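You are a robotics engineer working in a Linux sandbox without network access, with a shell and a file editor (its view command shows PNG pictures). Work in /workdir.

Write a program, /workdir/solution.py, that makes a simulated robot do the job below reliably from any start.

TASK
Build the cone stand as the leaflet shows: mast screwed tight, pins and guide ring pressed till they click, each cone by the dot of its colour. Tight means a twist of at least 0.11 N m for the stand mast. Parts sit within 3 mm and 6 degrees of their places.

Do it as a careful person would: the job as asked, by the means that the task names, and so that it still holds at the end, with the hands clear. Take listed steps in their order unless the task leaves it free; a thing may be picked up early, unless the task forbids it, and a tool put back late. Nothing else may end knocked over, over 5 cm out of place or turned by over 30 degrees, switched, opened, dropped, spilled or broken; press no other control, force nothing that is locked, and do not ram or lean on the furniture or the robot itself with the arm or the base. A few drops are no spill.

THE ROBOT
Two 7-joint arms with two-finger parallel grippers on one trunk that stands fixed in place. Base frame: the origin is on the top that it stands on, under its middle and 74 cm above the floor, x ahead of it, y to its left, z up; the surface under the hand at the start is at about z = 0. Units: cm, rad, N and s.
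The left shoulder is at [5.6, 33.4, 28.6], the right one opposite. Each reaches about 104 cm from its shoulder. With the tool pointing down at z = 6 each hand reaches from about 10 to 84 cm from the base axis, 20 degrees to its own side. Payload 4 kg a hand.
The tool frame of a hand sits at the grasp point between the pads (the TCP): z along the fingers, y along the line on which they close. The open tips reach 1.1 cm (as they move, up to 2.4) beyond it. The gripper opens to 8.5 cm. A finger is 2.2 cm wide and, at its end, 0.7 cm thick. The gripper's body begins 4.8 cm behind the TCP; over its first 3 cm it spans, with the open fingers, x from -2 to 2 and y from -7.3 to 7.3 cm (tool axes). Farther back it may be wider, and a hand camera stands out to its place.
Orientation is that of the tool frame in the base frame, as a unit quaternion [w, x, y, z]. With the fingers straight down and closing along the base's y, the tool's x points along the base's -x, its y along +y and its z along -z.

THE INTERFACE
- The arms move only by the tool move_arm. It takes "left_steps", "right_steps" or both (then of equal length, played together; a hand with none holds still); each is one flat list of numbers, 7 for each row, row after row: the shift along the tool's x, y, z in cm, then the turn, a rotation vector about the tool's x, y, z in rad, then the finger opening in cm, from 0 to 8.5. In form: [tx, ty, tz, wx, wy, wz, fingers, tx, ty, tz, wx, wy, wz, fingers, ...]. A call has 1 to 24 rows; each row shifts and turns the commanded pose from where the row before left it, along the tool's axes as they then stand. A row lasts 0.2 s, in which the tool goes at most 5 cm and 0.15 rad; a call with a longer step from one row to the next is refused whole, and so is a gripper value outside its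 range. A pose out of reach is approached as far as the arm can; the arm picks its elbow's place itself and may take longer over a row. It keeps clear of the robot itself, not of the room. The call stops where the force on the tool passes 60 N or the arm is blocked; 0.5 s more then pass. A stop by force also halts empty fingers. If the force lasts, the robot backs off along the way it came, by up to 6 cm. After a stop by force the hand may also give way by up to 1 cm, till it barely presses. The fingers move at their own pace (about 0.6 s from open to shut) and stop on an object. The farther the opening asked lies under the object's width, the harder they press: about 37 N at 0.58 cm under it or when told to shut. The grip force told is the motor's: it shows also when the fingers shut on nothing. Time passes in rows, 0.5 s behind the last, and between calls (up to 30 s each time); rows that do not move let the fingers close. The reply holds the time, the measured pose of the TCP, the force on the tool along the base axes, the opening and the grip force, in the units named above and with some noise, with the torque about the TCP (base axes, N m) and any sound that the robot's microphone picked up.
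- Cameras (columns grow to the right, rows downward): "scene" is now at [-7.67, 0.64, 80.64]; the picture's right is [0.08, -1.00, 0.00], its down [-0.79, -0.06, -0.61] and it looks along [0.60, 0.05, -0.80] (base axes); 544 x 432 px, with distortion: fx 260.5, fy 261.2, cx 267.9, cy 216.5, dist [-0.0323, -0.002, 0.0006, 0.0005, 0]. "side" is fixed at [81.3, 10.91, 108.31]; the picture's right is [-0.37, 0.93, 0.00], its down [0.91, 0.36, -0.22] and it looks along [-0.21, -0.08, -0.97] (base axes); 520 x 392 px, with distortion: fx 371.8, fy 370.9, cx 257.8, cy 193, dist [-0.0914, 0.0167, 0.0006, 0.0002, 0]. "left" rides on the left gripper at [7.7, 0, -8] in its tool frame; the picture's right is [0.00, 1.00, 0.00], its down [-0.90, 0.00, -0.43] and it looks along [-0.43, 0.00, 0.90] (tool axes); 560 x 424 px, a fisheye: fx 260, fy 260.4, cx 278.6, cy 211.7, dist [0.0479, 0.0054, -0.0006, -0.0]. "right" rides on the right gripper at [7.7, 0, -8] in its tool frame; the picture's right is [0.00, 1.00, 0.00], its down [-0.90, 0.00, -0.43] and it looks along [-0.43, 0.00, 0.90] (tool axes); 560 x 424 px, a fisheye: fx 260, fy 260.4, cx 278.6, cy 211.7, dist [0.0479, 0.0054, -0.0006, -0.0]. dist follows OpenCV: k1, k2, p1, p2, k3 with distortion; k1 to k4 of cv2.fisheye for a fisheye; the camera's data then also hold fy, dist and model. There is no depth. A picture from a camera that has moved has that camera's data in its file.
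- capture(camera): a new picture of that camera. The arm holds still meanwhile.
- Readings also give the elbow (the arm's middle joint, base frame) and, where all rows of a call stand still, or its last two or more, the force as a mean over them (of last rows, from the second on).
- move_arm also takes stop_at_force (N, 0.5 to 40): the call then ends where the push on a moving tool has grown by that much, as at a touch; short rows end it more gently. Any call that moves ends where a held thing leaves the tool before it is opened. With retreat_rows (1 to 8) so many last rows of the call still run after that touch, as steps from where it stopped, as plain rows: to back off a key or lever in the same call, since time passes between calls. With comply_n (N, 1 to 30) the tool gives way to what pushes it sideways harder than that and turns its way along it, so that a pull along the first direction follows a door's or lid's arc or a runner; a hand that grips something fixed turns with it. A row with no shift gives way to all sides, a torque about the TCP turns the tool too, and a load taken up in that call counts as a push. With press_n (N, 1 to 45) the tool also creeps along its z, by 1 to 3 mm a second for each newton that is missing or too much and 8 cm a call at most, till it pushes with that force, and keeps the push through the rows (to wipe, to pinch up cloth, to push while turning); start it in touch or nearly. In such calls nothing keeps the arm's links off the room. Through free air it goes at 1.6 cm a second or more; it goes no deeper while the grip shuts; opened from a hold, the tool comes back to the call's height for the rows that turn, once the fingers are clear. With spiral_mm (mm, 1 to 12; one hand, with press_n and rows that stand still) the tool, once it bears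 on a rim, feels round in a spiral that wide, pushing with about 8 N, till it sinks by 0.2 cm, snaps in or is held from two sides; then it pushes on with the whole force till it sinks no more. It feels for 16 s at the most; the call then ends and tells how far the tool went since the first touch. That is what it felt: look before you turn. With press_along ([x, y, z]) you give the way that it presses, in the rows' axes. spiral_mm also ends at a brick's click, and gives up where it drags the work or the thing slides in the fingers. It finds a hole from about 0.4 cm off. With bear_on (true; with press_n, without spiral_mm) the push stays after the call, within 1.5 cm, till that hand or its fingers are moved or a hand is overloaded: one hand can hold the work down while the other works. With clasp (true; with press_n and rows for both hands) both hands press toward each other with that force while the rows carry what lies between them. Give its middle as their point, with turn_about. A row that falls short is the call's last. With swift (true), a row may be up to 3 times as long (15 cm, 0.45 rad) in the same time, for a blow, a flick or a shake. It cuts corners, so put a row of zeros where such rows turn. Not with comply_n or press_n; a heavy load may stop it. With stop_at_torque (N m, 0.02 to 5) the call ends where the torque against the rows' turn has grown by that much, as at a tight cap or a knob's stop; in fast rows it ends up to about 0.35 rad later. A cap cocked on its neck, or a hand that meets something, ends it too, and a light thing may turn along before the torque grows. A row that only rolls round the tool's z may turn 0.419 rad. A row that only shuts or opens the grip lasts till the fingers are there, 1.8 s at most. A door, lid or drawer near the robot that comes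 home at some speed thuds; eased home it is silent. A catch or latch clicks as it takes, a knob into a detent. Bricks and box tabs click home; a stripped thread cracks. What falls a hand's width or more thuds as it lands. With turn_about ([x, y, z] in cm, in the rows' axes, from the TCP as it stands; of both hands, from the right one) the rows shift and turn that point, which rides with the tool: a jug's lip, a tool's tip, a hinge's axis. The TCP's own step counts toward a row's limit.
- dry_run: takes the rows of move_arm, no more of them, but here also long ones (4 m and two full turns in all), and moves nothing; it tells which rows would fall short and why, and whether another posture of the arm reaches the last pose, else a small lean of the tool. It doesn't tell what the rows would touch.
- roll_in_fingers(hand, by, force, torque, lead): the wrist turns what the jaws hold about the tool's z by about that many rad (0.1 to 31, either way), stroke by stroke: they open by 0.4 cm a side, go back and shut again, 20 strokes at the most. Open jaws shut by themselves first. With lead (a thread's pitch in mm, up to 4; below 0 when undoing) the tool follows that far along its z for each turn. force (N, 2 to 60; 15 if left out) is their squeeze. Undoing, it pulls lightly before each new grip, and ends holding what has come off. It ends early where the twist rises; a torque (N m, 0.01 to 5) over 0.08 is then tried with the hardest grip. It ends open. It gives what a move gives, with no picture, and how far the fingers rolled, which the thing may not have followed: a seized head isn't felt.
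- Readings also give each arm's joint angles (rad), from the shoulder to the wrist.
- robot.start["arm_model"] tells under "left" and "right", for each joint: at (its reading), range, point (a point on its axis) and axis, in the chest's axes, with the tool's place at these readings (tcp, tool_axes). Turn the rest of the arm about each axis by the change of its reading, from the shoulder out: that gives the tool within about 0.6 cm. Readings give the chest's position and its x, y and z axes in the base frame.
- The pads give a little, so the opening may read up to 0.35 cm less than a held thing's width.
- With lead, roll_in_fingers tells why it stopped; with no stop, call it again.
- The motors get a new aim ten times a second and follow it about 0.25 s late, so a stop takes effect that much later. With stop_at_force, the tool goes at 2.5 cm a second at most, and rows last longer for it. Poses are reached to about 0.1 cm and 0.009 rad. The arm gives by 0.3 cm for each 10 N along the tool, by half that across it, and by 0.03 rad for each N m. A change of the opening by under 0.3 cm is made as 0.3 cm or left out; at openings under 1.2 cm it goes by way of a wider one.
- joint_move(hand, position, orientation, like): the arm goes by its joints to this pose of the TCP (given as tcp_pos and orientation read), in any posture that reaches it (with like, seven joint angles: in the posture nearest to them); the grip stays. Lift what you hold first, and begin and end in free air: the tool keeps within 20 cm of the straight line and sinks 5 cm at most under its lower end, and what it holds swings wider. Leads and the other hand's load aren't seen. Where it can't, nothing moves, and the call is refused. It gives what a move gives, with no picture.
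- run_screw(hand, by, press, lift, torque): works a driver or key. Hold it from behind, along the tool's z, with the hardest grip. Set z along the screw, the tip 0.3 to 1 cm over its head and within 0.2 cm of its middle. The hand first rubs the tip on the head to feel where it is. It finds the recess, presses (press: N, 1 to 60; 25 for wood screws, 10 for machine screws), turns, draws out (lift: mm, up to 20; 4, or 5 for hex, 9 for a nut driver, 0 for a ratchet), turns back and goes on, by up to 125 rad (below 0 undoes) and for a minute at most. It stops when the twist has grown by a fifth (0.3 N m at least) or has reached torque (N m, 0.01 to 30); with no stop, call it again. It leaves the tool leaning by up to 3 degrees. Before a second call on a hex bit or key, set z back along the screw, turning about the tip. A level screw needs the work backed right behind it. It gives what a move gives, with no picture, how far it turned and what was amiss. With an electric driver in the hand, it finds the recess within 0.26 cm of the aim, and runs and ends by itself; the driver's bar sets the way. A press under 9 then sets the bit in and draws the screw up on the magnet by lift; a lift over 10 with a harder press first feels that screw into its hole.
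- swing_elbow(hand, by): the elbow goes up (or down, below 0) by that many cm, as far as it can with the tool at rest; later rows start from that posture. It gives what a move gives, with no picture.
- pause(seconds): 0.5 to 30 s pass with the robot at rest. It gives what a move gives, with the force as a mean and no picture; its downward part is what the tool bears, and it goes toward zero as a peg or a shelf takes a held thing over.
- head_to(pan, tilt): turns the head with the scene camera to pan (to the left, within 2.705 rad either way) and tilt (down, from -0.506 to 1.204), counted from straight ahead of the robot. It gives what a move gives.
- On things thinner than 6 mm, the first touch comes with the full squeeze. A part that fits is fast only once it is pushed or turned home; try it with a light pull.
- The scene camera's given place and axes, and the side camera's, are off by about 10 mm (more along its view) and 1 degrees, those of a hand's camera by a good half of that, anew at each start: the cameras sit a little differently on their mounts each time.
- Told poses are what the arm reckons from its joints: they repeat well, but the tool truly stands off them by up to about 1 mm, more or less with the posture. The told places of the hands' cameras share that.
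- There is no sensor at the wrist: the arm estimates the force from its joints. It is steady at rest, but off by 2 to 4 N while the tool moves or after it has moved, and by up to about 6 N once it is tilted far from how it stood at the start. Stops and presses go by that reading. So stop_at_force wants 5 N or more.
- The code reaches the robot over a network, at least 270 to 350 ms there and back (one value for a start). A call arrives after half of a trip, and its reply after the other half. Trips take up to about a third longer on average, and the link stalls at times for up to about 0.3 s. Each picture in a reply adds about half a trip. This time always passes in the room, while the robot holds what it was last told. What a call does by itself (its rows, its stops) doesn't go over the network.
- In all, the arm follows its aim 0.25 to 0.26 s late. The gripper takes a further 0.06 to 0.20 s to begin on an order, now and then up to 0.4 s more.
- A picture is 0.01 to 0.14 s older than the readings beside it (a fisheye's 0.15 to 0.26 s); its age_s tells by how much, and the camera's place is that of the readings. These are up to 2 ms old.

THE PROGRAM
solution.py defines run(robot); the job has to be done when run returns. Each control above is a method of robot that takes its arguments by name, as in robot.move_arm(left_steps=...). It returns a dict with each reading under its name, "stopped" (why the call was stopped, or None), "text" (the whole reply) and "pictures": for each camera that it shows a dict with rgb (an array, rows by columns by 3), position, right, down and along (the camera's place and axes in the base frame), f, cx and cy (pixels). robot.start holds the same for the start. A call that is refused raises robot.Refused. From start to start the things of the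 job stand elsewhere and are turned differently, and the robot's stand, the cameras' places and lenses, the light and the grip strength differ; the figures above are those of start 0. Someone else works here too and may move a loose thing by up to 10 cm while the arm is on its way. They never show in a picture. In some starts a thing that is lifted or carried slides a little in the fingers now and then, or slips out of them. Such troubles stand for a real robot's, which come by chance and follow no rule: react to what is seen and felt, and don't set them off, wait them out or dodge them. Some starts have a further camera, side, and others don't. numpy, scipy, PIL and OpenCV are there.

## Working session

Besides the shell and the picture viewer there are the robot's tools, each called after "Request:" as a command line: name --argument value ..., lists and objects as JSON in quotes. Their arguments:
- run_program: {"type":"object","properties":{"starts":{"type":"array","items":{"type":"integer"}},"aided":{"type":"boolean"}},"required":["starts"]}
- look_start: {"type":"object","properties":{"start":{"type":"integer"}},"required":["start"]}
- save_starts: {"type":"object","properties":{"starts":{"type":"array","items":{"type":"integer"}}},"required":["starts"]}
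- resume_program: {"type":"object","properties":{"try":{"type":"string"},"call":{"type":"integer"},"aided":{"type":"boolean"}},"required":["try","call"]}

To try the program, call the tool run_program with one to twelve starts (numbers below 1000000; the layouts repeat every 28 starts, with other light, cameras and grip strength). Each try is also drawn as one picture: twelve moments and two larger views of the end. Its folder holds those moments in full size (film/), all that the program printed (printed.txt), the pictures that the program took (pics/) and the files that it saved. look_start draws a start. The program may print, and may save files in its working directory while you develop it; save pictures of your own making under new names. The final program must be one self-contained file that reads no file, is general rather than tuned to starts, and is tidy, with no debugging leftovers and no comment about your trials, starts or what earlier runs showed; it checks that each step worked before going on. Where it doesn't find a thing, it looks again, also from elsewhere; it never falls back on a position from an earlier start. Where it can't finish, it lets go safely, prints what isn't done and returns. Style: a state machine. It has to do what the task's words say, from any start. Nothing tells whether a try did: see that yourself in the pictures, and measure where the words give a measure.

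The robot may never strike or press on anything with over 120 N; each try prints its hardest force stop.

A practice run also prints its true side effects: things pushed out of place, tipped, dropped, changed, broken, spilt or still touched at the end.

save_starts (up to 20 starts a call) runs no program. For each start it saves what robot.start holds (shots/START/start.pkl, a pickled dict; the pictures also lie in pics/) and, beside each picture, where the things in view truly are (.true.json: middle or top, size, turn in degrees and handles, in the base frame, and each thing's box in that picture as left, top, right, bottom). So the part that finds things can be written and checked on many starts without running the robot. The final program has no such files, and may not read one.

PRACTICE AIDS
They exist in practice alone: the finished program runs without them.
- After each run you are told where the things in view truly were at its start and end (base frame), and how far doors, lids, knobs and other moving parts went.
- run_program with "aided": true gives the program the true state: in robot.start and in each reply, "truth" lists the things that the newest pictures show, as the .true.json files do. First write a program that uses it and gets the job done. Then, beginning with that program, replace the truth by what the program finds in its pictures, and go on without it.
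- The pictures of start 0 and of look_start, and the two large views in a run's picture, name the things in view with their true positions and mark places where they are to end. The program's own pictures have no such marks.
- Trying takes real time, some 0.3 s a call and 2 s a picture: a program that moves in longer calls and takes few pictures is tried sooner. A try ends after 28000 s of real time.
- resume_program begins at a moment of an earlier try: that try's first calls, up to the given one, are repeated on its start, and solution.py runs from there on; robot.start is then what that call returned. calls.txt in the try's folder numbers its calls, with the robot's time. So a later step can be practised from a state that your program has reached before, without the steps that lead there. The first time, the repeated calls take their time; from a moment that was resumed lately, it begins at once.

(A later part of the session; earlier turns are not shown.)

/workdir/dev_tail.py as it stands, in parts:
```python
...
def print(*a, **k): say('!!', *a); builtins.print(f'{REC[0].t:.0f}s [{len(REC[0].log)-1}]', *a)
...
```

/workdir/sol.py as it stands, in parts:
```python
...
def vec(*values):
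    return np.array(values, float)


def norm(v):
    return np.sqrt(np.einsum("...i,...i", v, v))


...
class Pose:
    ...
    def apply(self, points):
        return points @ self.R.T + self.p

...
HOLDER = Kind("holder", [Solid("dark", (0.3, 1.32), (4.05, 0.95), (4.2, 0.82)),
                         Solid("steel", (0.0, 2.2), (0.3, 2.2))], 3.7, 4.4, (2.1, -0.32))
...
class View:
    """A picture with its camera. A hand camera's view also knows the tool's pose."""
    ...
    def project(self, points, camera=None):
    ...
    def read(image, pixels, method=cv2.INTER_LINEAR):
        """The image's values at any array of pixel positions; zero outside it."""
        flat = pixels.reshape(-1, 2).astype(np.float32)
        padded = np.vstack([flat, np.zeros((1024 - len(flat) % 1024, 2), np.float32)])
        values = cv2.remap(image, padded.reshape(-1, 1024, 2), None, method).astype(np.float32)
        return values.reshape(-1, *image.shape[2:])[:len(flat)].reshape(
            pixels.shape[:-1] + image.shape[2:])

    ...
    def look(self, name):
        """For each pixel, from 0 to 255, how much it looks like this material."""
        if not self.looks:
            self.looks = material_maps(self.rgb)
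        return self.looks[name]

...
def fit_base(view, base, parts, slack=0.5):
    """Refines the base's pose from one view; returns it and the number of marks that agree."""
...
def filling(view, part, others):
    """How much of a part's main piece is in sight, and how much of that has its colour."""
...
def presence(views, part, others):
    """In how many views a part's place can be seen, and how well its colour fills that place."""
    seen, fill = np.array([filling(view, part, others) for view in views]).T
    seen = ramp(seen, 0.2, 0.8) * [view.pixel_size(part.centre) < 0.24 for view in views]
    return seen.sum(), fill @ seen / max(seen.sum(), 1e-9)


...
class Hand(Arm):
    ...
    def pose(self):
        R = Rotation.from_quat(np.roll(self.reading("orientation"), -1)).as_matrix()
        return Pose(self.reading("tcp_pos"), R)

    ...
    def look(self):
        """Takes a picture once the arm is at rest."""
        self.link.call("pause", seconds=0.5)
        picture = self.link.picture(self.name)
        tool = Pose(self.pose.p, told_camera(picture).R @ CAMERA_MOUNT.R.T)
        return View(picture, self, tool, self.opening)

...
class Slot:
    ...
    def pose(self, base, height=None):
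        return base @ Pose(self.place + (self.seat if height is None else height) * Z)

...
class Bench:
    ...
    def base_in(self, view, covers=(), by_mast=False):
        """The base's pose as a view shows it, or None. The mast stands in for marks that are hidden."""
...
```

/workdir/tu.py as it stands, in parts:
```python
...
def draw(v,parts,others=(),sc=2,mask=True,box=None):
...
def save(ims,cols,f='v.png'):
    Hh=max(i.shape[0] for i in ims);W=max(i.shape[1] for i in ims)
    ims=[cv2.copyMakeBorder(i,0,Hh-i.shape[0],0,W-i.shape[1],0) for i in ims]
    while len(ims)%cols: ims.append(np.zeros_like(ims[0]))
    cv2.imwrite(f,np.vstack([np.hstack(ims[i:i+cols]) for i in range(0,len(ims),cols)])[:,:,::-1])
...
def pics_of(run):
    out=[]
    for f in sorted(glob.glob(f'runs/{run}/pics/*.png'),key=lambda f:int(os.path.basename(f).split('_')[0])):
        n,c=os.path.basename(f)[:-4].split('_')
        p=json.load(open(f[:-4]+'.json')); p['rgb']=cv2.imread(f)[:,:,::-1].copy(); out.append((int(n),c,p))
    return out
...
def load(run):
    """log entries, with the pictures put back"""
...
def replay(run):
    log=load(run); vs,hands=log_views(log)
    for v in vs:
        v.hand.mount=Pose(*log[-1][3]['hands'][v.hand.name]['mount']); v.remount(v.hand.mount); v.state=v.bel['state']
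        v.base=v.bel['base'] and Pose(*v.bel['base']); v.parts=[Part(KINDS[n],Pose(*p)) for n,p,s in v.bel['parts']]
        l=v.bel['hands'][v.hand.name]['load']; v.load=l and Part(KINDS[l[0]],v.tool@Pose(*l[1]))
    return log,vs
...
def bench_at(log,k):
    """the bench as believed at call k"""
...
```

```bash
cd /workdir; grep -n '' runs/023_start116/dev.txt | cut -c1-220 | awk -F: '$1>0' | sed -n '/1291s .637. cpu  0.6 choose/,/1428s/p'; tail -25 runs/023_start116/dev.txt | cut -c1-200; cat t26.py
```

```text
173:  1291s [637] cpu  0.6 choose pin at [57.15, 16.28, 1.84] left cost 1.1 lean 90 -> [48.19, 0.34, 0.6] SET [40.45, -10.55, 4.16]
174:      fit_resting pin x1 share 0.60  moved [0.07, 0.23, -0.0] [0.0, 0.0, 1.2] ERR [0.14, 0.1, 0.04] tilt 100/80 was ERR [0.15, -0.12, 0.04] 
175:  1296s [641] cpu  0.2 approach [57.14, 16.5, 1.84]
176:  1305s [646] cpu  0.0 grasp 
177:!! grasp: the fingers closed to 1.6 cm, not on the pin
178:  1310s [648] cpu  0.0 recover 
179:  1335s [665] cpu  1.1 survey 14: red  [49.9, -21.7, 5.6] | yell [44.0, -36.0, 5.6] | blue [49.0, -29.5, 5.6] | guid [46.8, 30.7, 1.8] | hold [60.3, -22.9, 2.5] | hold [61.6, -38.6, 2.6] | hold [55.8, -29.9, 2.5] | g
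180:  1335s [665] cpu  0.2 choose pin at [57.18, 16.48, 1.82] left cost 9.0 lean 43 -> [48.19, 0.34, 0.6]
181:      fit_resting pin x1 share 0.72  moved [-0.07, -0.05, -0.0] [-0.0, -0.0, -0.0] ERR [0.01, 0.03, 0.02] tilt 100/80 was ERR [0.08, 0.08, 0.02] 
182:  1346s [670] cpu  0.2 approach [57.11, 16.43, 1.82]
183:  1357s [676] cpu  0.0 grasp op 0.8 in hand [1.62, -0.0, 3.97] axis [-0.683, 0.0, -0.73] base [53.31, 5.21, 0.0] 88.6
184:  1365s [679] cpu  0.6 carry 
185:      fit_held pin x2 share 0.78  moved [0.12, 0.07, -0.03] [0.2, -0.4, 0.0] ERR [0.09, 0.01, 0.04] tilt 1/179 was ERR [0.0, -0.04, 0.07] 
186:  1377s [686] cpu  0.8 examine op 0.8 in hand [1.54, 0.0, 4.09] axis [-0.677, 0.0, -0.736] base [53.4, 5.2, 0.0] 88.6
187:      [687]     at [-0.01, 0.07, 2.44] ax [0.004, -0.005] F [0.0, -1.3, 0.5] op 0.8
188:      [688]     at [-0.01, -0.06, 2.45] ax [0.004, -0.005] F [0.9, -1.0, 0.1] op 0.8
189:      [689]     at [0.0, 0.05, 2.42] ax [0.004, -0.005] F [0.3, 0.3, 0.1] op 0.8
190:  1380s [689] cpu  0.0 align 
191:      [690]  {'stop_at_force': 6} touch  at [0.01, 0.02, 1.2] ax [0.004, -0.003] F [0.2, 0.3, 0.1] op 0.8
192:  1384s [690] cpu  0.0 enter 
193:      [691]  {'stop_at_force': 6} touch  at [-0.05, 0.04, 1.2] ax [0.005, -0.005] F [0.0, -1.2, -0.1] op 0.8
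194:  1385s [691] cpu  0.0 insert 
195:      [692]  {'press_n': 16}   at [-0.02, -0.04, 0.87] ax [0.006, 0.009] F [-0.4, -3.1, 16.7] op 0.8
196:      [693]  {'press_n': 24}   at [-0.0, -0.06, 0.86] ax [0.004, 0.019] F [-0.2, -1.6, 23.0] op 0.8
197:      [694]  {'press_n': 31}   at [0.04, -0.08, 0.84] ax [0.002, 0.028] F [-0.2, -1.6, 31.1] op 0.76
198:      [695]  {'press_n': 38}   at [0.05, -0.08, 0.31] ax [-0.001, 0.031] F [-0.2, -0.9, 39.1] op 0.76
199:      [696]  {'press_n': 45}   at [0.06, -0.08, 0.3] ax [-0.002, 0.034] F [-0.2, 0.2, 45.7] op 0.76
200:      [697]  {'stop_at_force': 10} touch  at [0.14, 0.03, 0.34] ax [-0.004, 0.033] F [-1.2, -0.4, 2.2] op 0.76
201:      [698]  {'press_n': 16}   at [0.13, 0.01, 0.33] ax [-0.005, 0.042] F [-3.3, 1.5, 16.9] op 0.76
202:  1399s [698] cpu  0.0 click 
203:  1406s [701] cpu  0.0 release 
204:      fit seated pin x2 share 0.50 moved [0.01, -0.01, -0.03] [-0.3, -0.1, 0.0] ERR [0.01, -0.0, 0.57] tilt 0/180
205:  1418s [708] cpu  0.5 verify base [53.25, 5.23, 0.0] 88.3
206:  1418s [708] cpu  2.1 choose holder at [33.06, -35.01, 2.11] left cost 2.3 lean 21 -> [58.4, 10.07, 2.1]
207:      fit_resting holder x1 share 0.57  moved [-0.05, -0.08, 0.0] [-0.0, -0.0, 0.0] ERR [-0.09, 0.0, 0.01] tilt 0/0 was ERR [-0.04, 0.09, 0.01] 
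208:  1428s [712] cpu  0.5 approach [33.01, -35.1, 2.11]
      fit base_in mast x1 share 0.85 moved [-0.02, -0.03, -0.0] [0.0, 0.0, -0.0] ERR [-0.02, -0.07, -0.0] tilt 0/0
  1908s [996] cpu  0.1 examine op 2.24 in hand [-1.75, 0.01, 3.76] axis [0.48, -0.002, -0.877] base [53.2, 5.27, 0.0] 88.3
!! examine: the base is not where it was
  1911s [998] cpu  0.0 recover 
  1927s [1006] cpu  0.3 relocate base [53.22, 5.29, 0.0] 88.3 leaflet [18.3, 3.5, 0.0] 95
  1950s [1022] cpu  1.4 survey 14: red  [49.9, -21.6, 5.7] | yell [44.0, -36.0, 5.6] | blue [49.0, -29.5, 5.6] | guid [46.7, 30.7, 1.8] | hold [60.3, -22.9, 2.6] | hold [55.8, -30.1, 2.4] | gree [33.1
  1950s [1022] cpu  0.8 choose holder at [58.27, 10.4, 5.96] left cost 3.9 lean 29 -> [58.37, 10.14, 2.1]
      fit_resting holder x1 share 0.53  moved [-0.05, -0.03, -0.01] [3.8, 2.0, -0.0] ERR [-0.02, -0.17, -0.04] tilt 0/4 was ERR [-0.03, -0.0, -0.04] 
  1962s [1027] cpu  0.4 approach [58.28, 10.23, 5.96]
  1968s [1030] cpu  0.0 grasp op 2.4 in hand [-1.81, 0.01, 3.81] axis [0.478, -0.003, -0.879] base [53.22, 5.29, 0.0] 88.3
      [1031]     at [0.09, 0.05, 3.86] ax [-0.001, -0.002] F [-0.4, 3.1, 5.4] op 2.4
      [1032]     at [0.01, 0.02, 3.88] ax [-0.003, -0.001] F [-0.1, 5.0, 5.1] op 2.4
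  1970s [1032] cpu  0.0 align 
      [1033]  {'stop_at_force': 6} touch  at [-0.02, 0.05, 3.89] ax [-0.005, -0.003] F [0.4, 3.5, 5.4] op 2.4
  1971s [1033] cpu  0.0 insert 
!! insert: the holder does not go down to its seat
  1971s [1033] cpu  0.0 recover 
      fit base_in mast x1 share 0.91 moved [-0.05, -0.09, -0.0] [0.0, 0.0, 0.0] ERR [-0.03, -0.11, -0.0] tilt 0/0
  1972s [1035] cpu  0.1 examine op 2.4 in hand [-1.81, 0.01, 3.81] axis [0.478, -0.003, -0.879] base [53.22, 5.29, 0.0] 88.3
!! examine: the base is not where it was
      [1038]  {'stop_at_force': 6} touch  
      [1039]  {'stop_at_force': 8} touch  
  1983s [1041] cpu  0.1 put_back 
!! Not done: holder, holder, holder, holder, green cone, blue cone, red cone, yellow cone, guide ring
  1988s [1043] cpu  0.1 give_up 
from tu import *
run=sys.argv[1]; ks=list(map(int,sys.argv[2:]))
log,vs=replay(run); ims=[]
for v in vs:
    if v.k in ks:
        loads=[Part(KINDS[h['load'][0]],Pose(*h['tool'])@Pose(*h['load'][1])) for h in v.bel['hands'].values() if h['load']]
        near=[p for p in v.parts if norm((p.centre-v.base.p)[:2])<13 or not loads]
        ims.append(draw(v,loads+near,sc=1.5 if 0 else 2,mask=False)[100:750,200:920])
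save(ims,2)
```

```bash
cd /workdir; export OMP_NUM_THREADS=1 OPENBLAS_NUM_THREADS=1; cat > t50.py <<'E'
from tu import *
import collections
stat=collections.defaultdict(list)
for run in sys.argv[1:]:
    log,vs=replay(run)
    for v in vs:
        if v.state in('examine','steady','tighten','settle','verify') and v.hand.name==v.bel['hand']:
            b=bench_at(log,v.k); cov=[v.load] if v.load else []
            _,agree=fit_base(v,b.base,b.parts+cov)
            ok=b.base_in(v,cov,v.bel['slot'][0]=='guide ring')
            stat[v.state,v.bel['slot'][0].split()[-1]].append(agree)
            if not ok: print(run,v.k,v.state,v.bel['slot'][0],'agree',agree,'lean %.0f'%np.degrees(np.pi-v.tool.tilt))
for k,a in sorted(stat.items()): print(k,np.bincount(a).tolist())
E
ls runs | grep -E '^02[0-3]' | tr '\n' ' '; python t50.py $(ls runs | grep -E '^02[03]')
```

```text
020_start100 020_start102 020_start103 020_start104 020_start107 020_start66 020_start86 020_start87 020_start92 020_start99 021_start105 021_start106 021_start108 021_start109 021_start110 021_start111 021_start112 021_start113 023_start108 023_start109 023_start112 023_start114 023_start115 023_start116 023_start117 023_start118 023_start119 023_start120 020_start100 477 settle red cone agree 0 lean 14
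020_start100 503 settle green cone agree 0 lean 0
020_start102 492 settle red cone agree 0 lean 0
020_start102 540 settle blue cone agree 0 lean 0
020_start103 519 settle blue cone agree 0 lean 0
020_start104 454 settle red cone agree 0 lean 15
020_start104 533 settle green cone agree 0 lean 0
020_start107 432 verify holder agree 0 lean 29
020_start107 496 settle yellow cone agree 0 lean 15
020_start66 604 settle blue cone agree 0 lean 1
020_start86 536 settle blue cone agree 0 lean 1
020_start86 564 settle green cone agree 0 lean 0
020_start87 497 settle yellow cone agree 0 lean 1
020_start92 412 settle holder agree 0 lean 22
020_start99 519 settle yellow cone agree 0 lean 1
023_start109 534 settle yellow cone agree 0 lean 21
023_start109 620 settle blue cone agree 0 lean 0
023_start112 196 examine mast agree 0 lean 0
023_start112 703 settle green cone agree 0 lean 0
023_start114 418 examine pin agree 0 lean 64
023_start114 435 examine pin agree 0 lean 64
023_start114 452 examine pin agree 0 lean 64
023_start114 469 examine pin agree 0 lean 64
023_start114 486 examine pin agree 0 lean 64
023_start114 529 examine pin agree 0 lean 57
023_start114 546 examine pin agree 0 lean 57
023_start115 601 settle yellow cone agree 0 lean 0
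023_start116 159 steady mast agree 0 lean 0
023_start116 166 tighten mast agree 0 lean 0
023_start116 171 tighten mast agree 0 lean 1
023_start116 175 tighten mast agree 0 lean 0
023_start116 180 tighten mast agree 0 lean 0
023_start116 451 examine mast agree 0 lean 0
023_start116 996 examine holder agree 0 lean 29
023_start116 1035 examine holder agree 0 lean 28
023_start118 586 examine pin agree 0 lean 57
023_start118 603 examine pin agree 0 lean 57
023_start118 620 examine pin agree 0 lean 57
023_start118 637 examine pin agree 0 lean 57
023_start118 654 examine pin agree 0 lean 56
023_start118 671 examine pin agree 0 lean 57
023_start118 688 examine pin agree 0 lean 57
023_start118 705 examine pin agree 0 lean 57
023_start119 587 settle blue cone agree 0 lean 0
023_start120 161 examine mast agree 0 lean 0
('examine', 'cone') [16, 0, 39, 1]
('examine', 'holder') [3, 0, 60, 4]
('examine', 'mast') [3, 0, 0, 0, 0, 0, 10, 6, 5]
('examine', 'pin') [15, 0, 4, 45, 26, 2]
('examine', 'ring') [0, 0, 14]
('settle', 'cone') [19, 0, 25, 11]
('settle', 'holder') [1, 0, 54, 1]
('steady', 'mast') [1, 0, 0, 0, 0, 0, 10, 5, 3]
('tighten', 'mast') [4, 0, 0, 0, 0, 0, 20, 44, 26]
('verify', 'cone') [19, 0, 12, 24]
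('verify', 'holder') [1, 0, 5, 49, 1]
('verify', 'mast') [0, 0, 0, 0, 0, 0, 2, 0, 16]
('verify', 'pin') [0, 0, 8, 28, 23, 11]
('verify', 'ring') [0, 0, 14]
```

```bash
cd /workdir; export OMP_NUM_THREADS=1 OPENBLAS_NUM_THREADS=1; cat > t51.py <<'E'
from tu import *
ims=[]
for run in sys.argv[1:]:
    log=load(run); pic=next(e[2]['pictures']['scene'] for e in log[1:] if e[0]=='capture' and e[1]['camera']=='scene')
    v=View(pic); xs=np.arange(110,-10,-0.4); ys=np.arange(90,-90,-0.4)
    g=np.stack(np.broadcast_arrays(xs[:,None],ys,0.0),-1); im=v.read(v.rgb,v.project(g)).astype(np.uint8).copy()
    for p in [(36,62),(36,-62),(36,48),(36,-48),(0,0)]:
        cv2.circle(im,(int((90-p[1])/0.4),int((110-p[0])/0.4)),4,(255,0,0),1)
    ims.append(im)
save(ims,3)
E
python t51.py 020_start100 020_start102 020_start103 020_start104 020_start107 020_start92 023_start120 023_start116 023_start112
```

```text
(no output)
```

View /workdir/v.png

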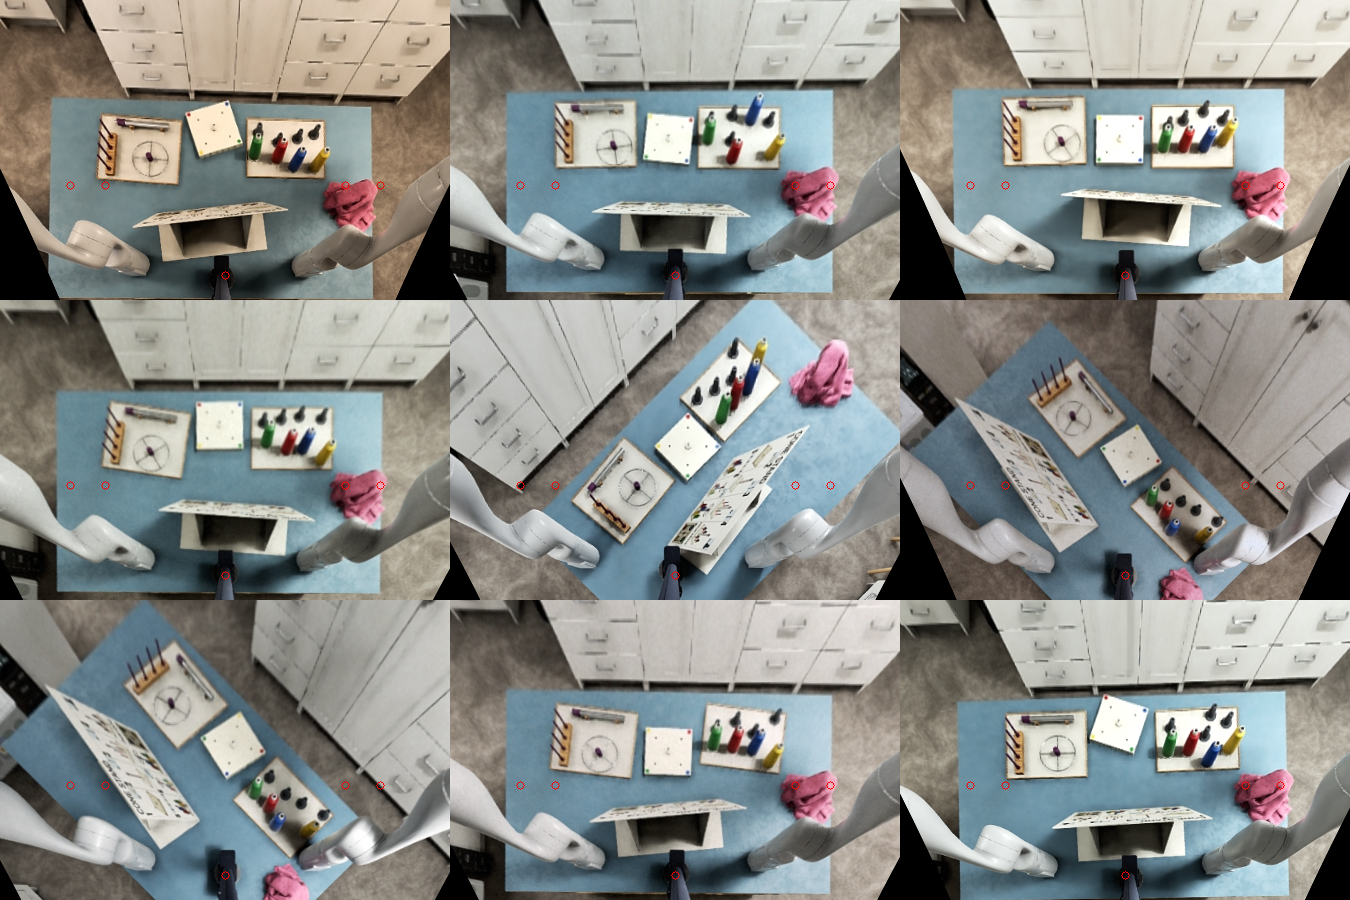

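```bash
cd /workdir; grep -n '' runs/023_start108/dev.txt | cut -c1-200 | grep -A16 -m1 'DROP holder'; echo; grep -n '' runs/023_start117/dev.txt | cut -c1-200 | grep -A22 -m1 'DROP mast'
```

```text
142:!! DROP holder at [52.28, 18.11, 14.42]
143:      [369]   dropped on purpose  at [-0.08, 0.04, 10.14] ax [0.003, -0.0] F [3.1, 0.0, 2.4] op 0.0
144:   759s [369] cpu  0.0 align 
145:!! align: the holder has left the fingers
146:   759s [369] cpu  0.0 recover 
147:   782s [385] cpu  1.3 survey 14: red  [44.5, -10.4, 5.6] | yell [53.8, -26.6, 5.5] | gree [52.9, -1.9, 5.5] | blue [51.2, -19.2, 5.5] | guid [47.9, 36.6, 1.8] | hold [59.9, -18.2, 2.5] | hold [59
148:   782s [385] cpu  0.5 choose holder at [59.75, -10.52, 2.48] right cost 0.5 lean 0 -> [52.37, 8.07, 2.1]
149:      fit_resting holder x1 share 0.87  moved [-0.06, -0.04, 0.01] [0.0, 0.0, 0.0] ERR [-0.02, -0.06, -0.11] tilt 0/0 was ERR [0.05, -0.02, -0.12] 
150:   794s [391] cpu  0.3 approach [59.68, -10.56, 2.49]
151:   804s [397] cpu  0.0 grasp op 2.37 in hand [-0.02, -0.02, 4.3] axis [-0.001, 0.004, -1.0] base [47.36, 13.06, 0.0] 0.1
152:   809s [399] cpu  0.2 carry 
153:      fit_held holder x1 share 0.84  moved [-0.0, -0.0, 0.05] [-0.0, 0.0, 0.0] ERR [-0.07, -0.02, -0.06] tilt 0/0 was ERR [-0.07, -0.02, -0.11] 
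154:   810s [401] cpu  0.3 examine op 2.37 in hand [-0.02, -0.01, 4.25] axis [-0.001, 0.004, -1.0] base [47.29, 13.05, 0.0] 0.2
155:      [402]     at [0.05, -0.0, 10.22] ax [-0.005, -0.0] F [-0.4, 0.1, 0.4] op 2.37
156:      [403]     at [0.04, -0.05, 10.0] ax [-0.005, -0.0] F [-0.2, -0.4, 0.2] op 2.37
157:      [404]     at [0.04, -0.03, 10.13] ax [-0.005, -0.0] F [0.1, -0.4, 0.2] op 2.37
158:   814s [404] cpu  0.0 align 

9:!! DROP mast at [57.04, 14.96, 12.68]
10:      [125]   dropped on purpose thud 
11:   190s [125] cpu  0.0 hand_over op 0.0 in hand [-10.18, 0.02, 1.44] axis [1.0, -0.002, -0.0] base [49.86, -6.15, 0.0] -0.3
12:!! hand_over: the mast has left the fingers
13:   190s [125] cpu  0.0 recover 
14:   212s [141] cpu  1.9 survey 14: red  [45.1, -29.5, 5.5] | yell [52.4, -47.6, 5.5] | gree [50.0, -22.8, 5.6] | blue [46.6, -38.5, 5.5] | guid [46.1, 20.2, 1.8] | pin [51.6, 33.0, 5.2] | pin [47.4,
15:   212s [141] cpu  0.1 choose mast at [57.85, 14.57, 1.66] left cost 0.1 lean 90 -> [49.86, -6.15, 2.3]
16:      fit_resting mast x1 share 0.74  moved [0.05, -0.36, 0.0] [0.0, -0.0, 1.1] ERR [0.12, -0.1, 0.07] tilt 90/88 was ERR [0.15, 0.07, 0.06] 
17:   218s [145] cpu  0.2 approach [57.82, 14.4, 1.67]
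18:      [147]  {'stop_at_force': 9} touch  
19:   224s [147] cpu  0.0 grasp 
20:!! grasp: the fingers met something on their way to the mast
21:   227s [148] cpu  0.0 recover 
22:   249s [164] cpu  1.3 survey 14: red  [45.1, -29.5, 5.5] | yell [52.4, -47.6, 5.5] | gree [50.0, -22.8, 5.6] | blue [46.6, -38.5, 5.5] | guid [46.1, 20.3, 1.8] | pin [51.6, 33.0, 5.2] | pin [47.4,
23:   249s [164] cpu  0.1 choose mast at [57.87, 14.57, 1.61] left cost 0.1 lean 90 -> [49.86, -6.15, 2.3]
24:      fit_resting mast x1 share 0.75  moved [0.03, -0.32, 0.0] [0.0, -0.0, 1.1] ERR [0.12, -0.06, 0.01] tilt 90/88 was ERR [0.17, 0.07, 0.01] 
25:   255s [168] cpu  0.2 approach [57.82, 14.44, 1.61]
26:      [170]  {'stop_at_force': 9} touch  
27:   260s [170] cpu  0.0 grasp 
28:!! grasp: the fingers met something on their way to the mast
29:   263s [171] cpu  0.0 recover 
30:   286s [187] cpu  1.3 survey 14: red  [45.1, -29.5, 5.5] | yell [52.4, -47.6, 5.5] | gree [50.0, -22.8, 5.6] | blue [46.6, -38.5, 5.5] | guid [46.1, 20.3, 1.7] | pin [51.6, 33.0, 5.1] | pin [47.4,
31:   286s [187] cpu  0.1 choose mast at [57.89, 14.6, 1.55] left cost 0.1 lean 90 -> [49.86, -6.15, 2.3]
```

```bash
cd /workdir; grep -n '' runs/023_start108/dev.txt | cut -c1-200 | grep -B12 -A8 -m1 'the holder is not where'; grep -E '^147|^146|^148' runs/023_start117/calls.txt | cut -c1-300; python - <<'E'
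import pickle
log=pickle.load(open('/workdir/runs/023_start117/log.pkl','rb'))
for k in (145,146,147): print(k,log[k][0],{a:b for a,b in log[k][2].items() if a.startswith('left') and 'joint' not in a})
E
```

```text
160:   818s [405] cpu  0.0 enter 
161:      [406]  {'stop_at_force': 6} touch  at [0.02, 0.01, 2.02] ax [-0.005, -0.0] F [0.3, 0.6, 2.0] op 2.37
162:   823s [406] cpu  0.0 insert 
163:      fit settle holder x1 share 0.86 moved [0.05, 0.0, -0.01] [0.0, 0.1, 0.0] ERR [-0.03, -0.02, -0.01] tilt 0/0
164:      [409]     at [0.01, 0.01, 2.1] ax [-0.005, -0.0] F [0.4, 0.5, 1.4] op 2.37
165:   826s [409] cpu  0.1 settle 
166:   829s [411] cpu  0.0 release 
167:      fit seated holder x1 share 0.85 moved [0.02, 0.01, -0.0] [0.1, 0.1, -0.0] ERR [0.03, 0.07, -0.0] tilt 0/0
168:   831s [413] cpu  0.2 verify base [47.29, 13.05, 0.0] 0.2
169:   831s [413] cpu  0.4 choose holder at [62.42, -24.91, 2.55] right cost 0.9 lean 0 -> [42.27, 18.03, 2.1]
170:      fit_resting holder x1 share 0.80  moved [-0.02, 0.0, -0.0] [0.0, 0.0, -0.0] ERR [-0.09, -0.01, -0.05] tilt 0/0 was ERR [-0.08, -0.01, -0.05] 
171:   837s [417] cpu  0.3 approach [62.42, -24.91, 2.55]
172:!! approach: the holder is not where it was
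173:   841s [418] cpu  0.0 recover 
174:   862s [434] cpu  1.6 survey 14: red  [44.5, -10.4, 5.5] | yell [53.9, -26.6, 5.5] | gree [52.8, -1.9, 5.5] | blue [51.1, -19.1, 5.5] | guid [47.9, 36.6, 1.8] | hold [59.8, -18.1, 2.5] | hold [62
175:   862s [434] cpu  0.2 choose holder at [62.44, -24.92, 2.52] right cost 0.9 lean 0 -> [42.27, 18.03, 2.1]
176:      fit_resting holder x1 share 0.79  moved [-0.05, 0.02, -0.0] [0.0, -0.0, -0.0] ERR [-0.11, 0.0, -0.08] tilt 0/0 was ERR [-0.06, -0.02, -0.08] 
177:   870s [438] cpu  0.1 approach [62.44, -24.92, 2.52]
178:!! approach: the holder is not where it was
179:   874s [439] cpu  0.0 recover 
180:   894s [455] cpu  1.7 survey 14: red  [44.5, -10.3, 5.5] | yell [53.9, -26.6, 5.5] | gree [52.9, -1.9, 5.6] | blue [51.1, -19.1, 5.5] | guid [47.9, 36.6, 1.8] | hold [59.8, -18.1, 2.5] | hold [62
146 220.2 s move_arm
147 223.8 s move_arm
148 226.6 s move_arm
145 capture {}
146 move_arm {'left_tcp_pos': [57.69, 13.9, 9.32], 'left_orientation': [-0.125, 0.972, 0.199, -0.026], 'left_contact_force': [0.3, -1.3, 1.3], 'left_torque': [0.07, -0.2, -0.08], 'left_opening': 4.64, 'left_grasp_force': 0.1, 'left_elbow': [36.0, 18.8, 54.39]}
147 move_arm {'left_tcp_pos': [57.75, 13.41, 4.56], 'left_orientation': [-0.119, 0.973, 0.197, -0.021], 'left_contact_force': [0.2, 0.1, 2.7], 'left_torque': [-0.15, 0.19, -0.05], 'left_opening': 4.64, 'left_grasp_force': 0.0, 'left_elbow': [37.19, 18.0, 52.4]}
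```

```bash
cd /workdir; export OMP_NUM_THREADS=1 OPENBLAS_NUM_THREADS=1; python t26.py 023_start117 145 168
```

```text
(no output)
```

View /workdir/v.png

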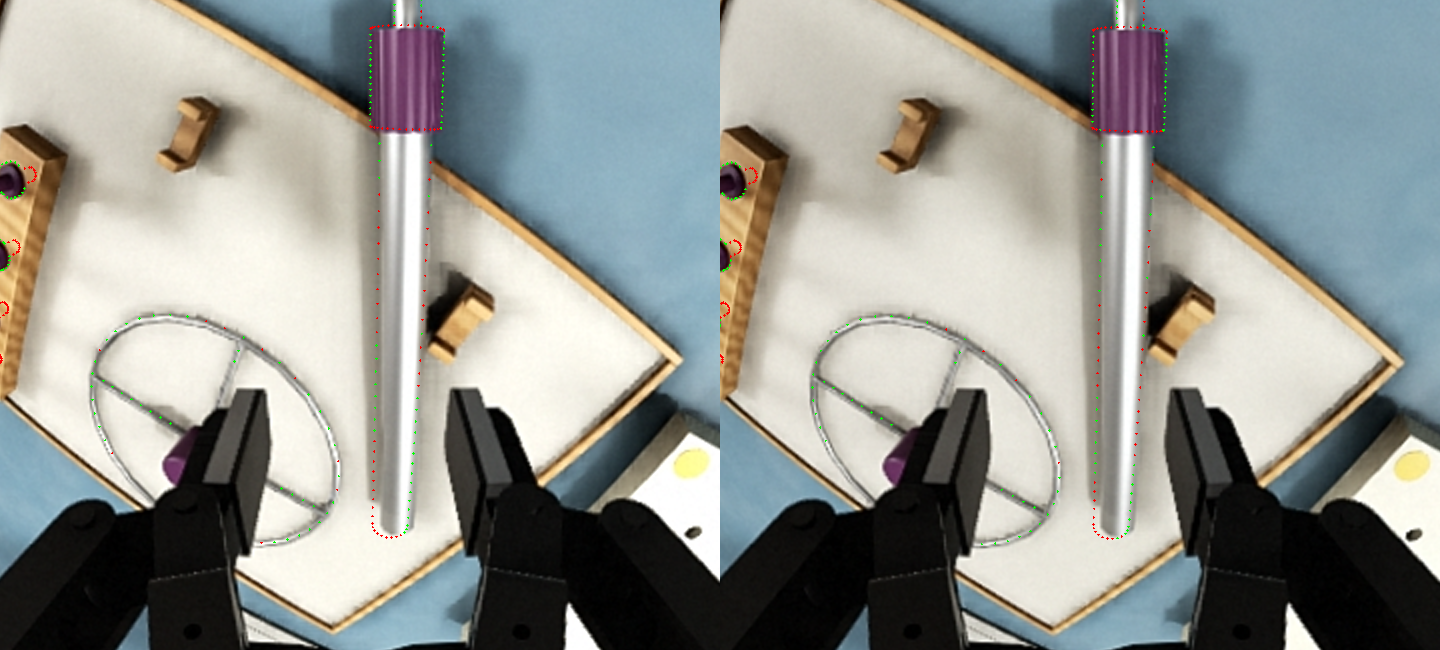

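```bash
cd /workdir; export OMP_NUM_THREADS=1 OPENBLAS_NUM_THREADS=1; cat > t52.py <<'E'
from tu import *
log,vs=replay('023_start108'); ims=[]
for v in vs:
    if v.k in(417,438):
        p=min([p for p in v.parts if p.kind is HOLDER],key=lambda p:norm(p.centre-vec(62.4,-24.9,2.5))); o=[q for q in v.parts if q is not p]
        print(filling(v,p,o),presence([v],p,o))
        px=v.project(p.pose.apply(HOLDER.solids[0].inside)); print(v.read(v.rgb,px).round()[::4].tolist(), np.percentile(v.rgb.max(-1),90))
        ims.append(draw(v,[p],o,sc=2,mask=False)[100:750,200:920]); ims.append(cv2.resize(np.dstack([v.look('dark')]*3),None,fx=2,fy=2)[100:750,200:920])
        break
save(ims,2)
E
python t52.py
```

```text
(np.float64(1.0), np.float32(0.46207282)) (np.float64(1.0), np.float64(0.46207281947135925))
[[45.0, 42.0, 36.0], [101.0, 100.0, 92.0], [123.0, 124.0, 118.0], [93.0, 91.0, 86.0], [47.0, 47.0, 41.0], [62.0, 62.0, 57.0], [118.0, 118.0, 112.0], [58.0, 56.0, 52.0], [1.0, 1.0, 0.0]] 245.0
```

View /workdir/v.png

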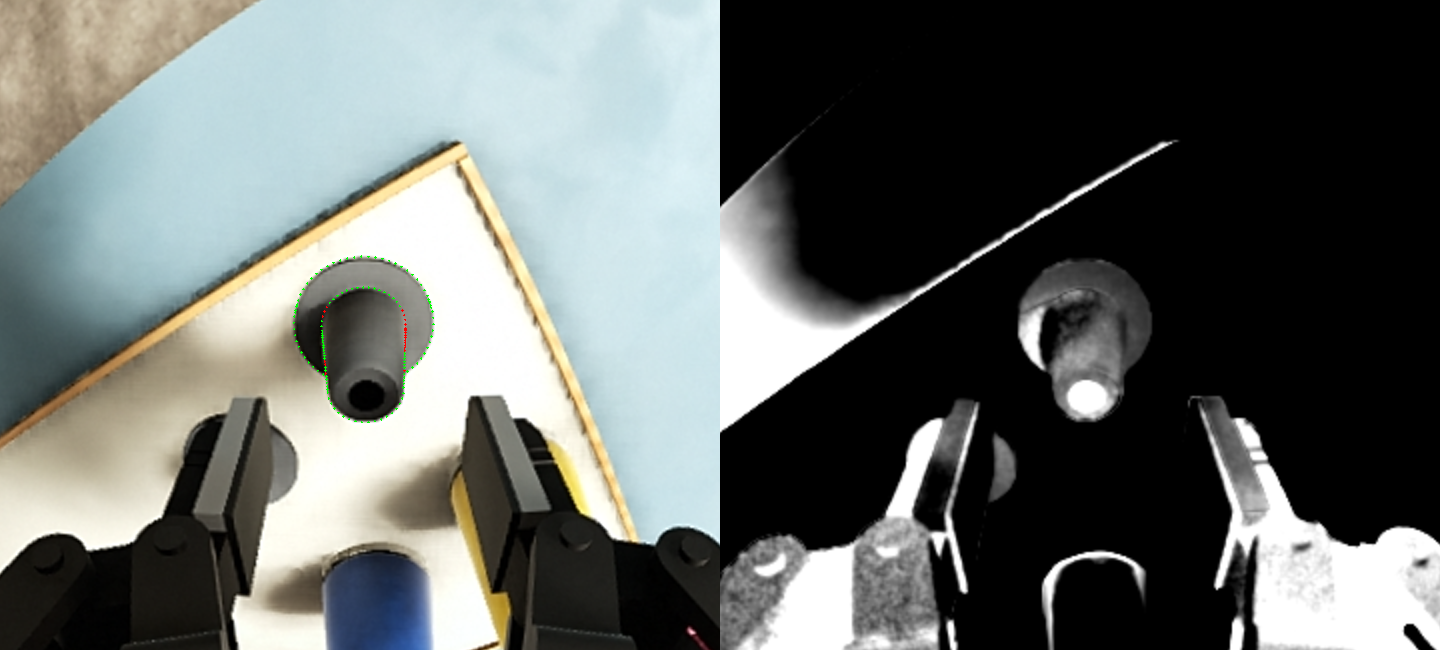

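```bash
cd /workdir; export OMP_NUM_THREADS=1 OPENBLAS_NUM_THREADS=1; cat > t53.py <<'E'
from tu import *
def est(rgb):
    rgb=cv2.GaussianBlur(rgb.astype(np.float32),(0,0),0.7)[::3,::3]
    log,value=np.log(rgb+8),rgb.max(-1); t=log[...,[0,2]]-log[...,[1]]
    pale=(value>np.percentile(value,70))&(value<250)&(abs(t).max(-1)<0.3)
    a=np.median(t[pale],0) if pale.mean()>0.02 else vec(np.nan,np.nan)
    pale=(value>np.percentile(value,55))&(value<250)&(abs(t).max(-1)<0.25)
    w=t[pale]; d=w[:,0]-w[:,1]; lo,hi=np.percentile(d,[60,90]) if len(d) else (0,0)
    b=np.median(w[(d>=lo)&(d<=hi)],0)
    return np.r_[a,b]
for run in sys.argv[1:]:
    P=pics_of(run)
    for cam in('left','right'):
        E=np.array([est(p['rgb']) for n,c,p in P if c==cam and n][:60])
        d=E[:,0]-E[:,1]; e=E[:,2]-E[:,3]
        print(run[4:],cam[0],'cur r-b',np.nanpercentile(d,[0,10,50,90,100]).round(2),'cal %.2f'%np.median(d[:6]),'| alt',np.percentile(e,[0,10,50,90,100]).round(2),'| r+b',np.nanpercentile(E[:,0]+E[:,1],[0,50,100]).round(2))
E
python t53.py $(ls runs | grep -E '^02[03]')
```

```text
start100 l cur r-b [0.11 0.13 0.14 0.15 0.15] cal 0.13 | alt [0.15 0.15 0.17 0.2  0.22] | r+b [-0.08 -0.07 -0.06]
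start100 r cur r-b [0.08 0.11 0.13 0.14 0.15] cal 0.13 | alt [0.13 0.14 0.16 0.2  0.23] | r+b [-0.07 -0.05 -0.03]
start102 l cur r-b [0.04 0.04 0.06 0.06 0.07] cal 0.06 | alt [0.06 0.06 0.07 0.08 0.08] | r+b [-0.04 -0.03 -0.02]
start102 r cur r-b [-0.18 -0.14  0.09  0.09  0.1 ] cal 0.08 | alt [0.05 0.09 0.11 0.12 0.17] | r+b [-0.11 -0.04 -0.02]
start103 l cur r-b [0.15 0.16 0.18 0.19 0.23] cal 0.17 | alt [0.18 0.19 0.22 0.25 0.32] | r+b [-0.04 -0.02 -0.01]
start103 r cur r-b [0.08 0.09 0.1  0.12 0.13] cal 0.11 | alt [0.1  0.11 0.13 0.16 0.18] | r+b [-0.04 -0.03 -0.01]
start104 l cur r-b [0.04 0.05 0.06 0.07 0.07] cal 0.06 | alt [0.06 0.07 0.08 0.08 0.09] | r+b [-0.05 -0.04 -0.03]
start104 r cur r-b [-0.15  0.04  0.08  0.1   0.11] cal 0.08 | alt [0.07 0.09 0.1  0.13 0.16] | r+b [-0.1  -0.03 -0.02]
start107 l cur r-b [-0.13  0.06  0.07  0.08  0.11] cal 0.07 | alt [0.07 0.08 0.09 0.15 0.19] | r+b [-0.03 -0.    0.  ]
start107 r cur r-b [-0.29 -0.06 -0.02 -0.01 -0.01] cal -0.02 | alt [-0.03 -0.02 -0.01  0.01  0.04] | r+b [-0.09 -0.01 -0.  ]
start66 l cur r-b [0.04 0.04 0.05 0.06 0.06] cal 0.05 | alt [0.05 0.05 0.06 0.08 0.1 ] | r+b [-0.05 -0.05 -0.04]
start66 r cur r-b [-0.19 -0.16  0.03  0.05  0.05] cal 0.04 | alt [-0.18  0.04  0.05  0.08  0.18] | r+b [-0.1  -0.04 -0.02]
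start86 l cur r-b [0.06 0.07 0.08 0.09 0.09] cal 0.08 | alt [0.08 0.08 0.09 0.1  0.11] | r+b [-0.06 -0.04 -0.03]
start86 r cur r-b [-0.15  0.08  0.09  0.1   0.11] cal 0.10 | alt [-0.13  0.09  0.11  0.12  0.13] | r+b [-0.08 -0.02  0.  ]
start87 l cur r-b [-0.28  0.01  0.03  0.04  0.05] cal 0.03 | alt [0.03 0.04 0.05 0.06 0.07] | r+b [-0.14 -0.06 -0.05]
start87 r cur r-b [-0.31 -0.    0.01  0.02  0.03] cal 0.02 | alt [0.   0.01 0.03 0.05 0.09] | r+b [-0.14 -0.05 -0.01]
start92 l cur r-b [-0.16  0.13  0.14  0.16  0.18] cal 0.14 | alt [0.14 0.16 0.18 0.21 0.22] | r+b [-0.1  -0.05 -0.03]
start92 r cur r-b [0.08 0.1  0.12 0.13 0.13] cal 0.12 | alt [0.14 0.14 0.16 0.19 0.24] | r+b [-0.06 -0.04 -0.02]
start99 l cur r-b [0.1  0.11 0.12 0.13 0.14] cal 0.12 | alt [0.12 0.14 0.15 0.17 0.24] | r+b [-0.05 -0.04 -0.03]
start99 r cur r-b [-0.09  0.11  0.13  0.15  0.18] cal 0.13 | alt [0.12 0.13 0.16 0.2  0.26] | r+b [-0.1  -0.06 -0.05]
start108 l cur r-b [0.03 0.05 0.07 0.08 0.08] cal 0.07 | alt [0.08 0.08 0.09 0.12 0.17] | r+b [-0.08 -0.07 -0.06]
start108 r cur r-b [-0.12 -0.11  0.05  0.09  0.11] cal 0.07 | alt [-0.11  0.06  0.1   0.14  0.17] | r+b [-0.08 -0.05 -0.03]
start109 l cur r-b [0.09 0.11 0.12 0.14 0.16] cal 0.12 | alt [0.04 0.13 0.15 0.17 0.24] | r+b [-0.03 -0.01 -0.  ]
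start109 r cur r-b [-0.18  0.06  0.08  0.09  0.1 ] cal 0.08 | alt [-0.16  0.08  0.1   0.12  0.14] | r+b [-0.08 -0.03 -0.01]
start112 l cur r-b [0.06 0.07 0.08 0.08 0.09] cal 0.07 | alt [0.07 0.08 0.09 0.09 0.11] | r+b [-0.02 -0.01 -0.  ]
start112 r cur r-b [-0.33 -0.13 -0.03 -0.02 -0.01] cal -0.03 | alt [-0.03 -0.03 -0.01  0.01  0.01] | r+b [-0.14 -0.05  0.03]
start114 l cur r-b [0.09 0.11 0.12 0.13 0.13] cal 0.11 | alt [0.12 0.13 0.14 0.15 0.17] | r+b [-0.08 -0.07 -0.05]
start114 r cur r-b [0.09 0.11 0.13 0.14 0.14] cal 0.13 | alt [0.12 0.14 0.15 0.18 0.18] | r+b [-0.1  -0.09 -0.07]
start115 l cur r-b [0.06 0.09 0.11 0.12 0.12] cal 0.11 | alt [0.1  0.12 0.13 0.15 0.15] | r+b [-0.05 -0.04 -0.03]
start115 r cur r-b [-0.19  0.04  0.06  0.07  0.08] cal 0.07 | alt [-0.15  0.06  0.08  0.11  0.15] | r+b [-0.12 -0.06 -0.03]
start116 l cur r-b [0.01 0.02 0.03 0.04 0.05] cal 0.04 | alt [0.03 0.04 0.04 0.05 0.09] | r+b [-0.04 -0.02 -0.01]
start116 r cur r-b [-0.14  0.03  0.07  0.08  0.09] cal 0.08 | alt [0.07 0.07 0.08 0.1  0.13] | r+b [-0.06 -0.01  0.06]
start117 l cur r-b [-0.16  0.05  0.05  0.06  0.06] cal 0.05 | alt [0.05 0.06 0.06 0.07 0.12] | r+b [-0.07 -0.03 -0.02]
start117 r cur r-b [0.02 0.03 0.04 0.04 0.05] cal 0.04 | alt [0.04 0.04 0.05 0.06 0.06] | r+b [-0.03 -0.03 -0.01]
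start118 l cur r-b [-0.05 -0.04 -0.04 -0.03 -0.02] cal -0.03 | alt [-0.03 -0.03 -0.02 -0.01 -0.  ] | r+b [-0.02 -0.    0.  ]
start118 r cur r-b [-0.3  -0.24 -0.01 -0.01 -0.  ] cal -0.01 | alt [-0.02 -0.01  0.    0.02  0.03] | r+b [-0.1  -0.02  0.02]
start119 l cur r-b [0.13 0.14 0.15 0.16 0.17] cal 0.15 | alt [0.15 0.16 0.17 0.18 0.2 ] | r+b [-0.05 -0.04 -0.03]
start119 r cur r-b [-0.26  0.03  0.05  0.07  0.1 ] cal 0.05 | alt [0.03 0.05 0.08 0.11 0.16] | r+b [-0.12 -0.06 -0.02]
start120 l cur r-b [0.15 0.15 0.17 0.17 0.19] cal 0.18 | alt [0.16 0.17 0.18 0.2  0.21] | r+b [-0.02 -0.01  0.  ]
start120 r cur r-b [-0.04 -0.03 -0.02  0.02  0.06] cal -0.01 | alt [-0.01  0.01  0.04  0.09  0.09] | r+b [-0.06 -0.03 -0.02]
```

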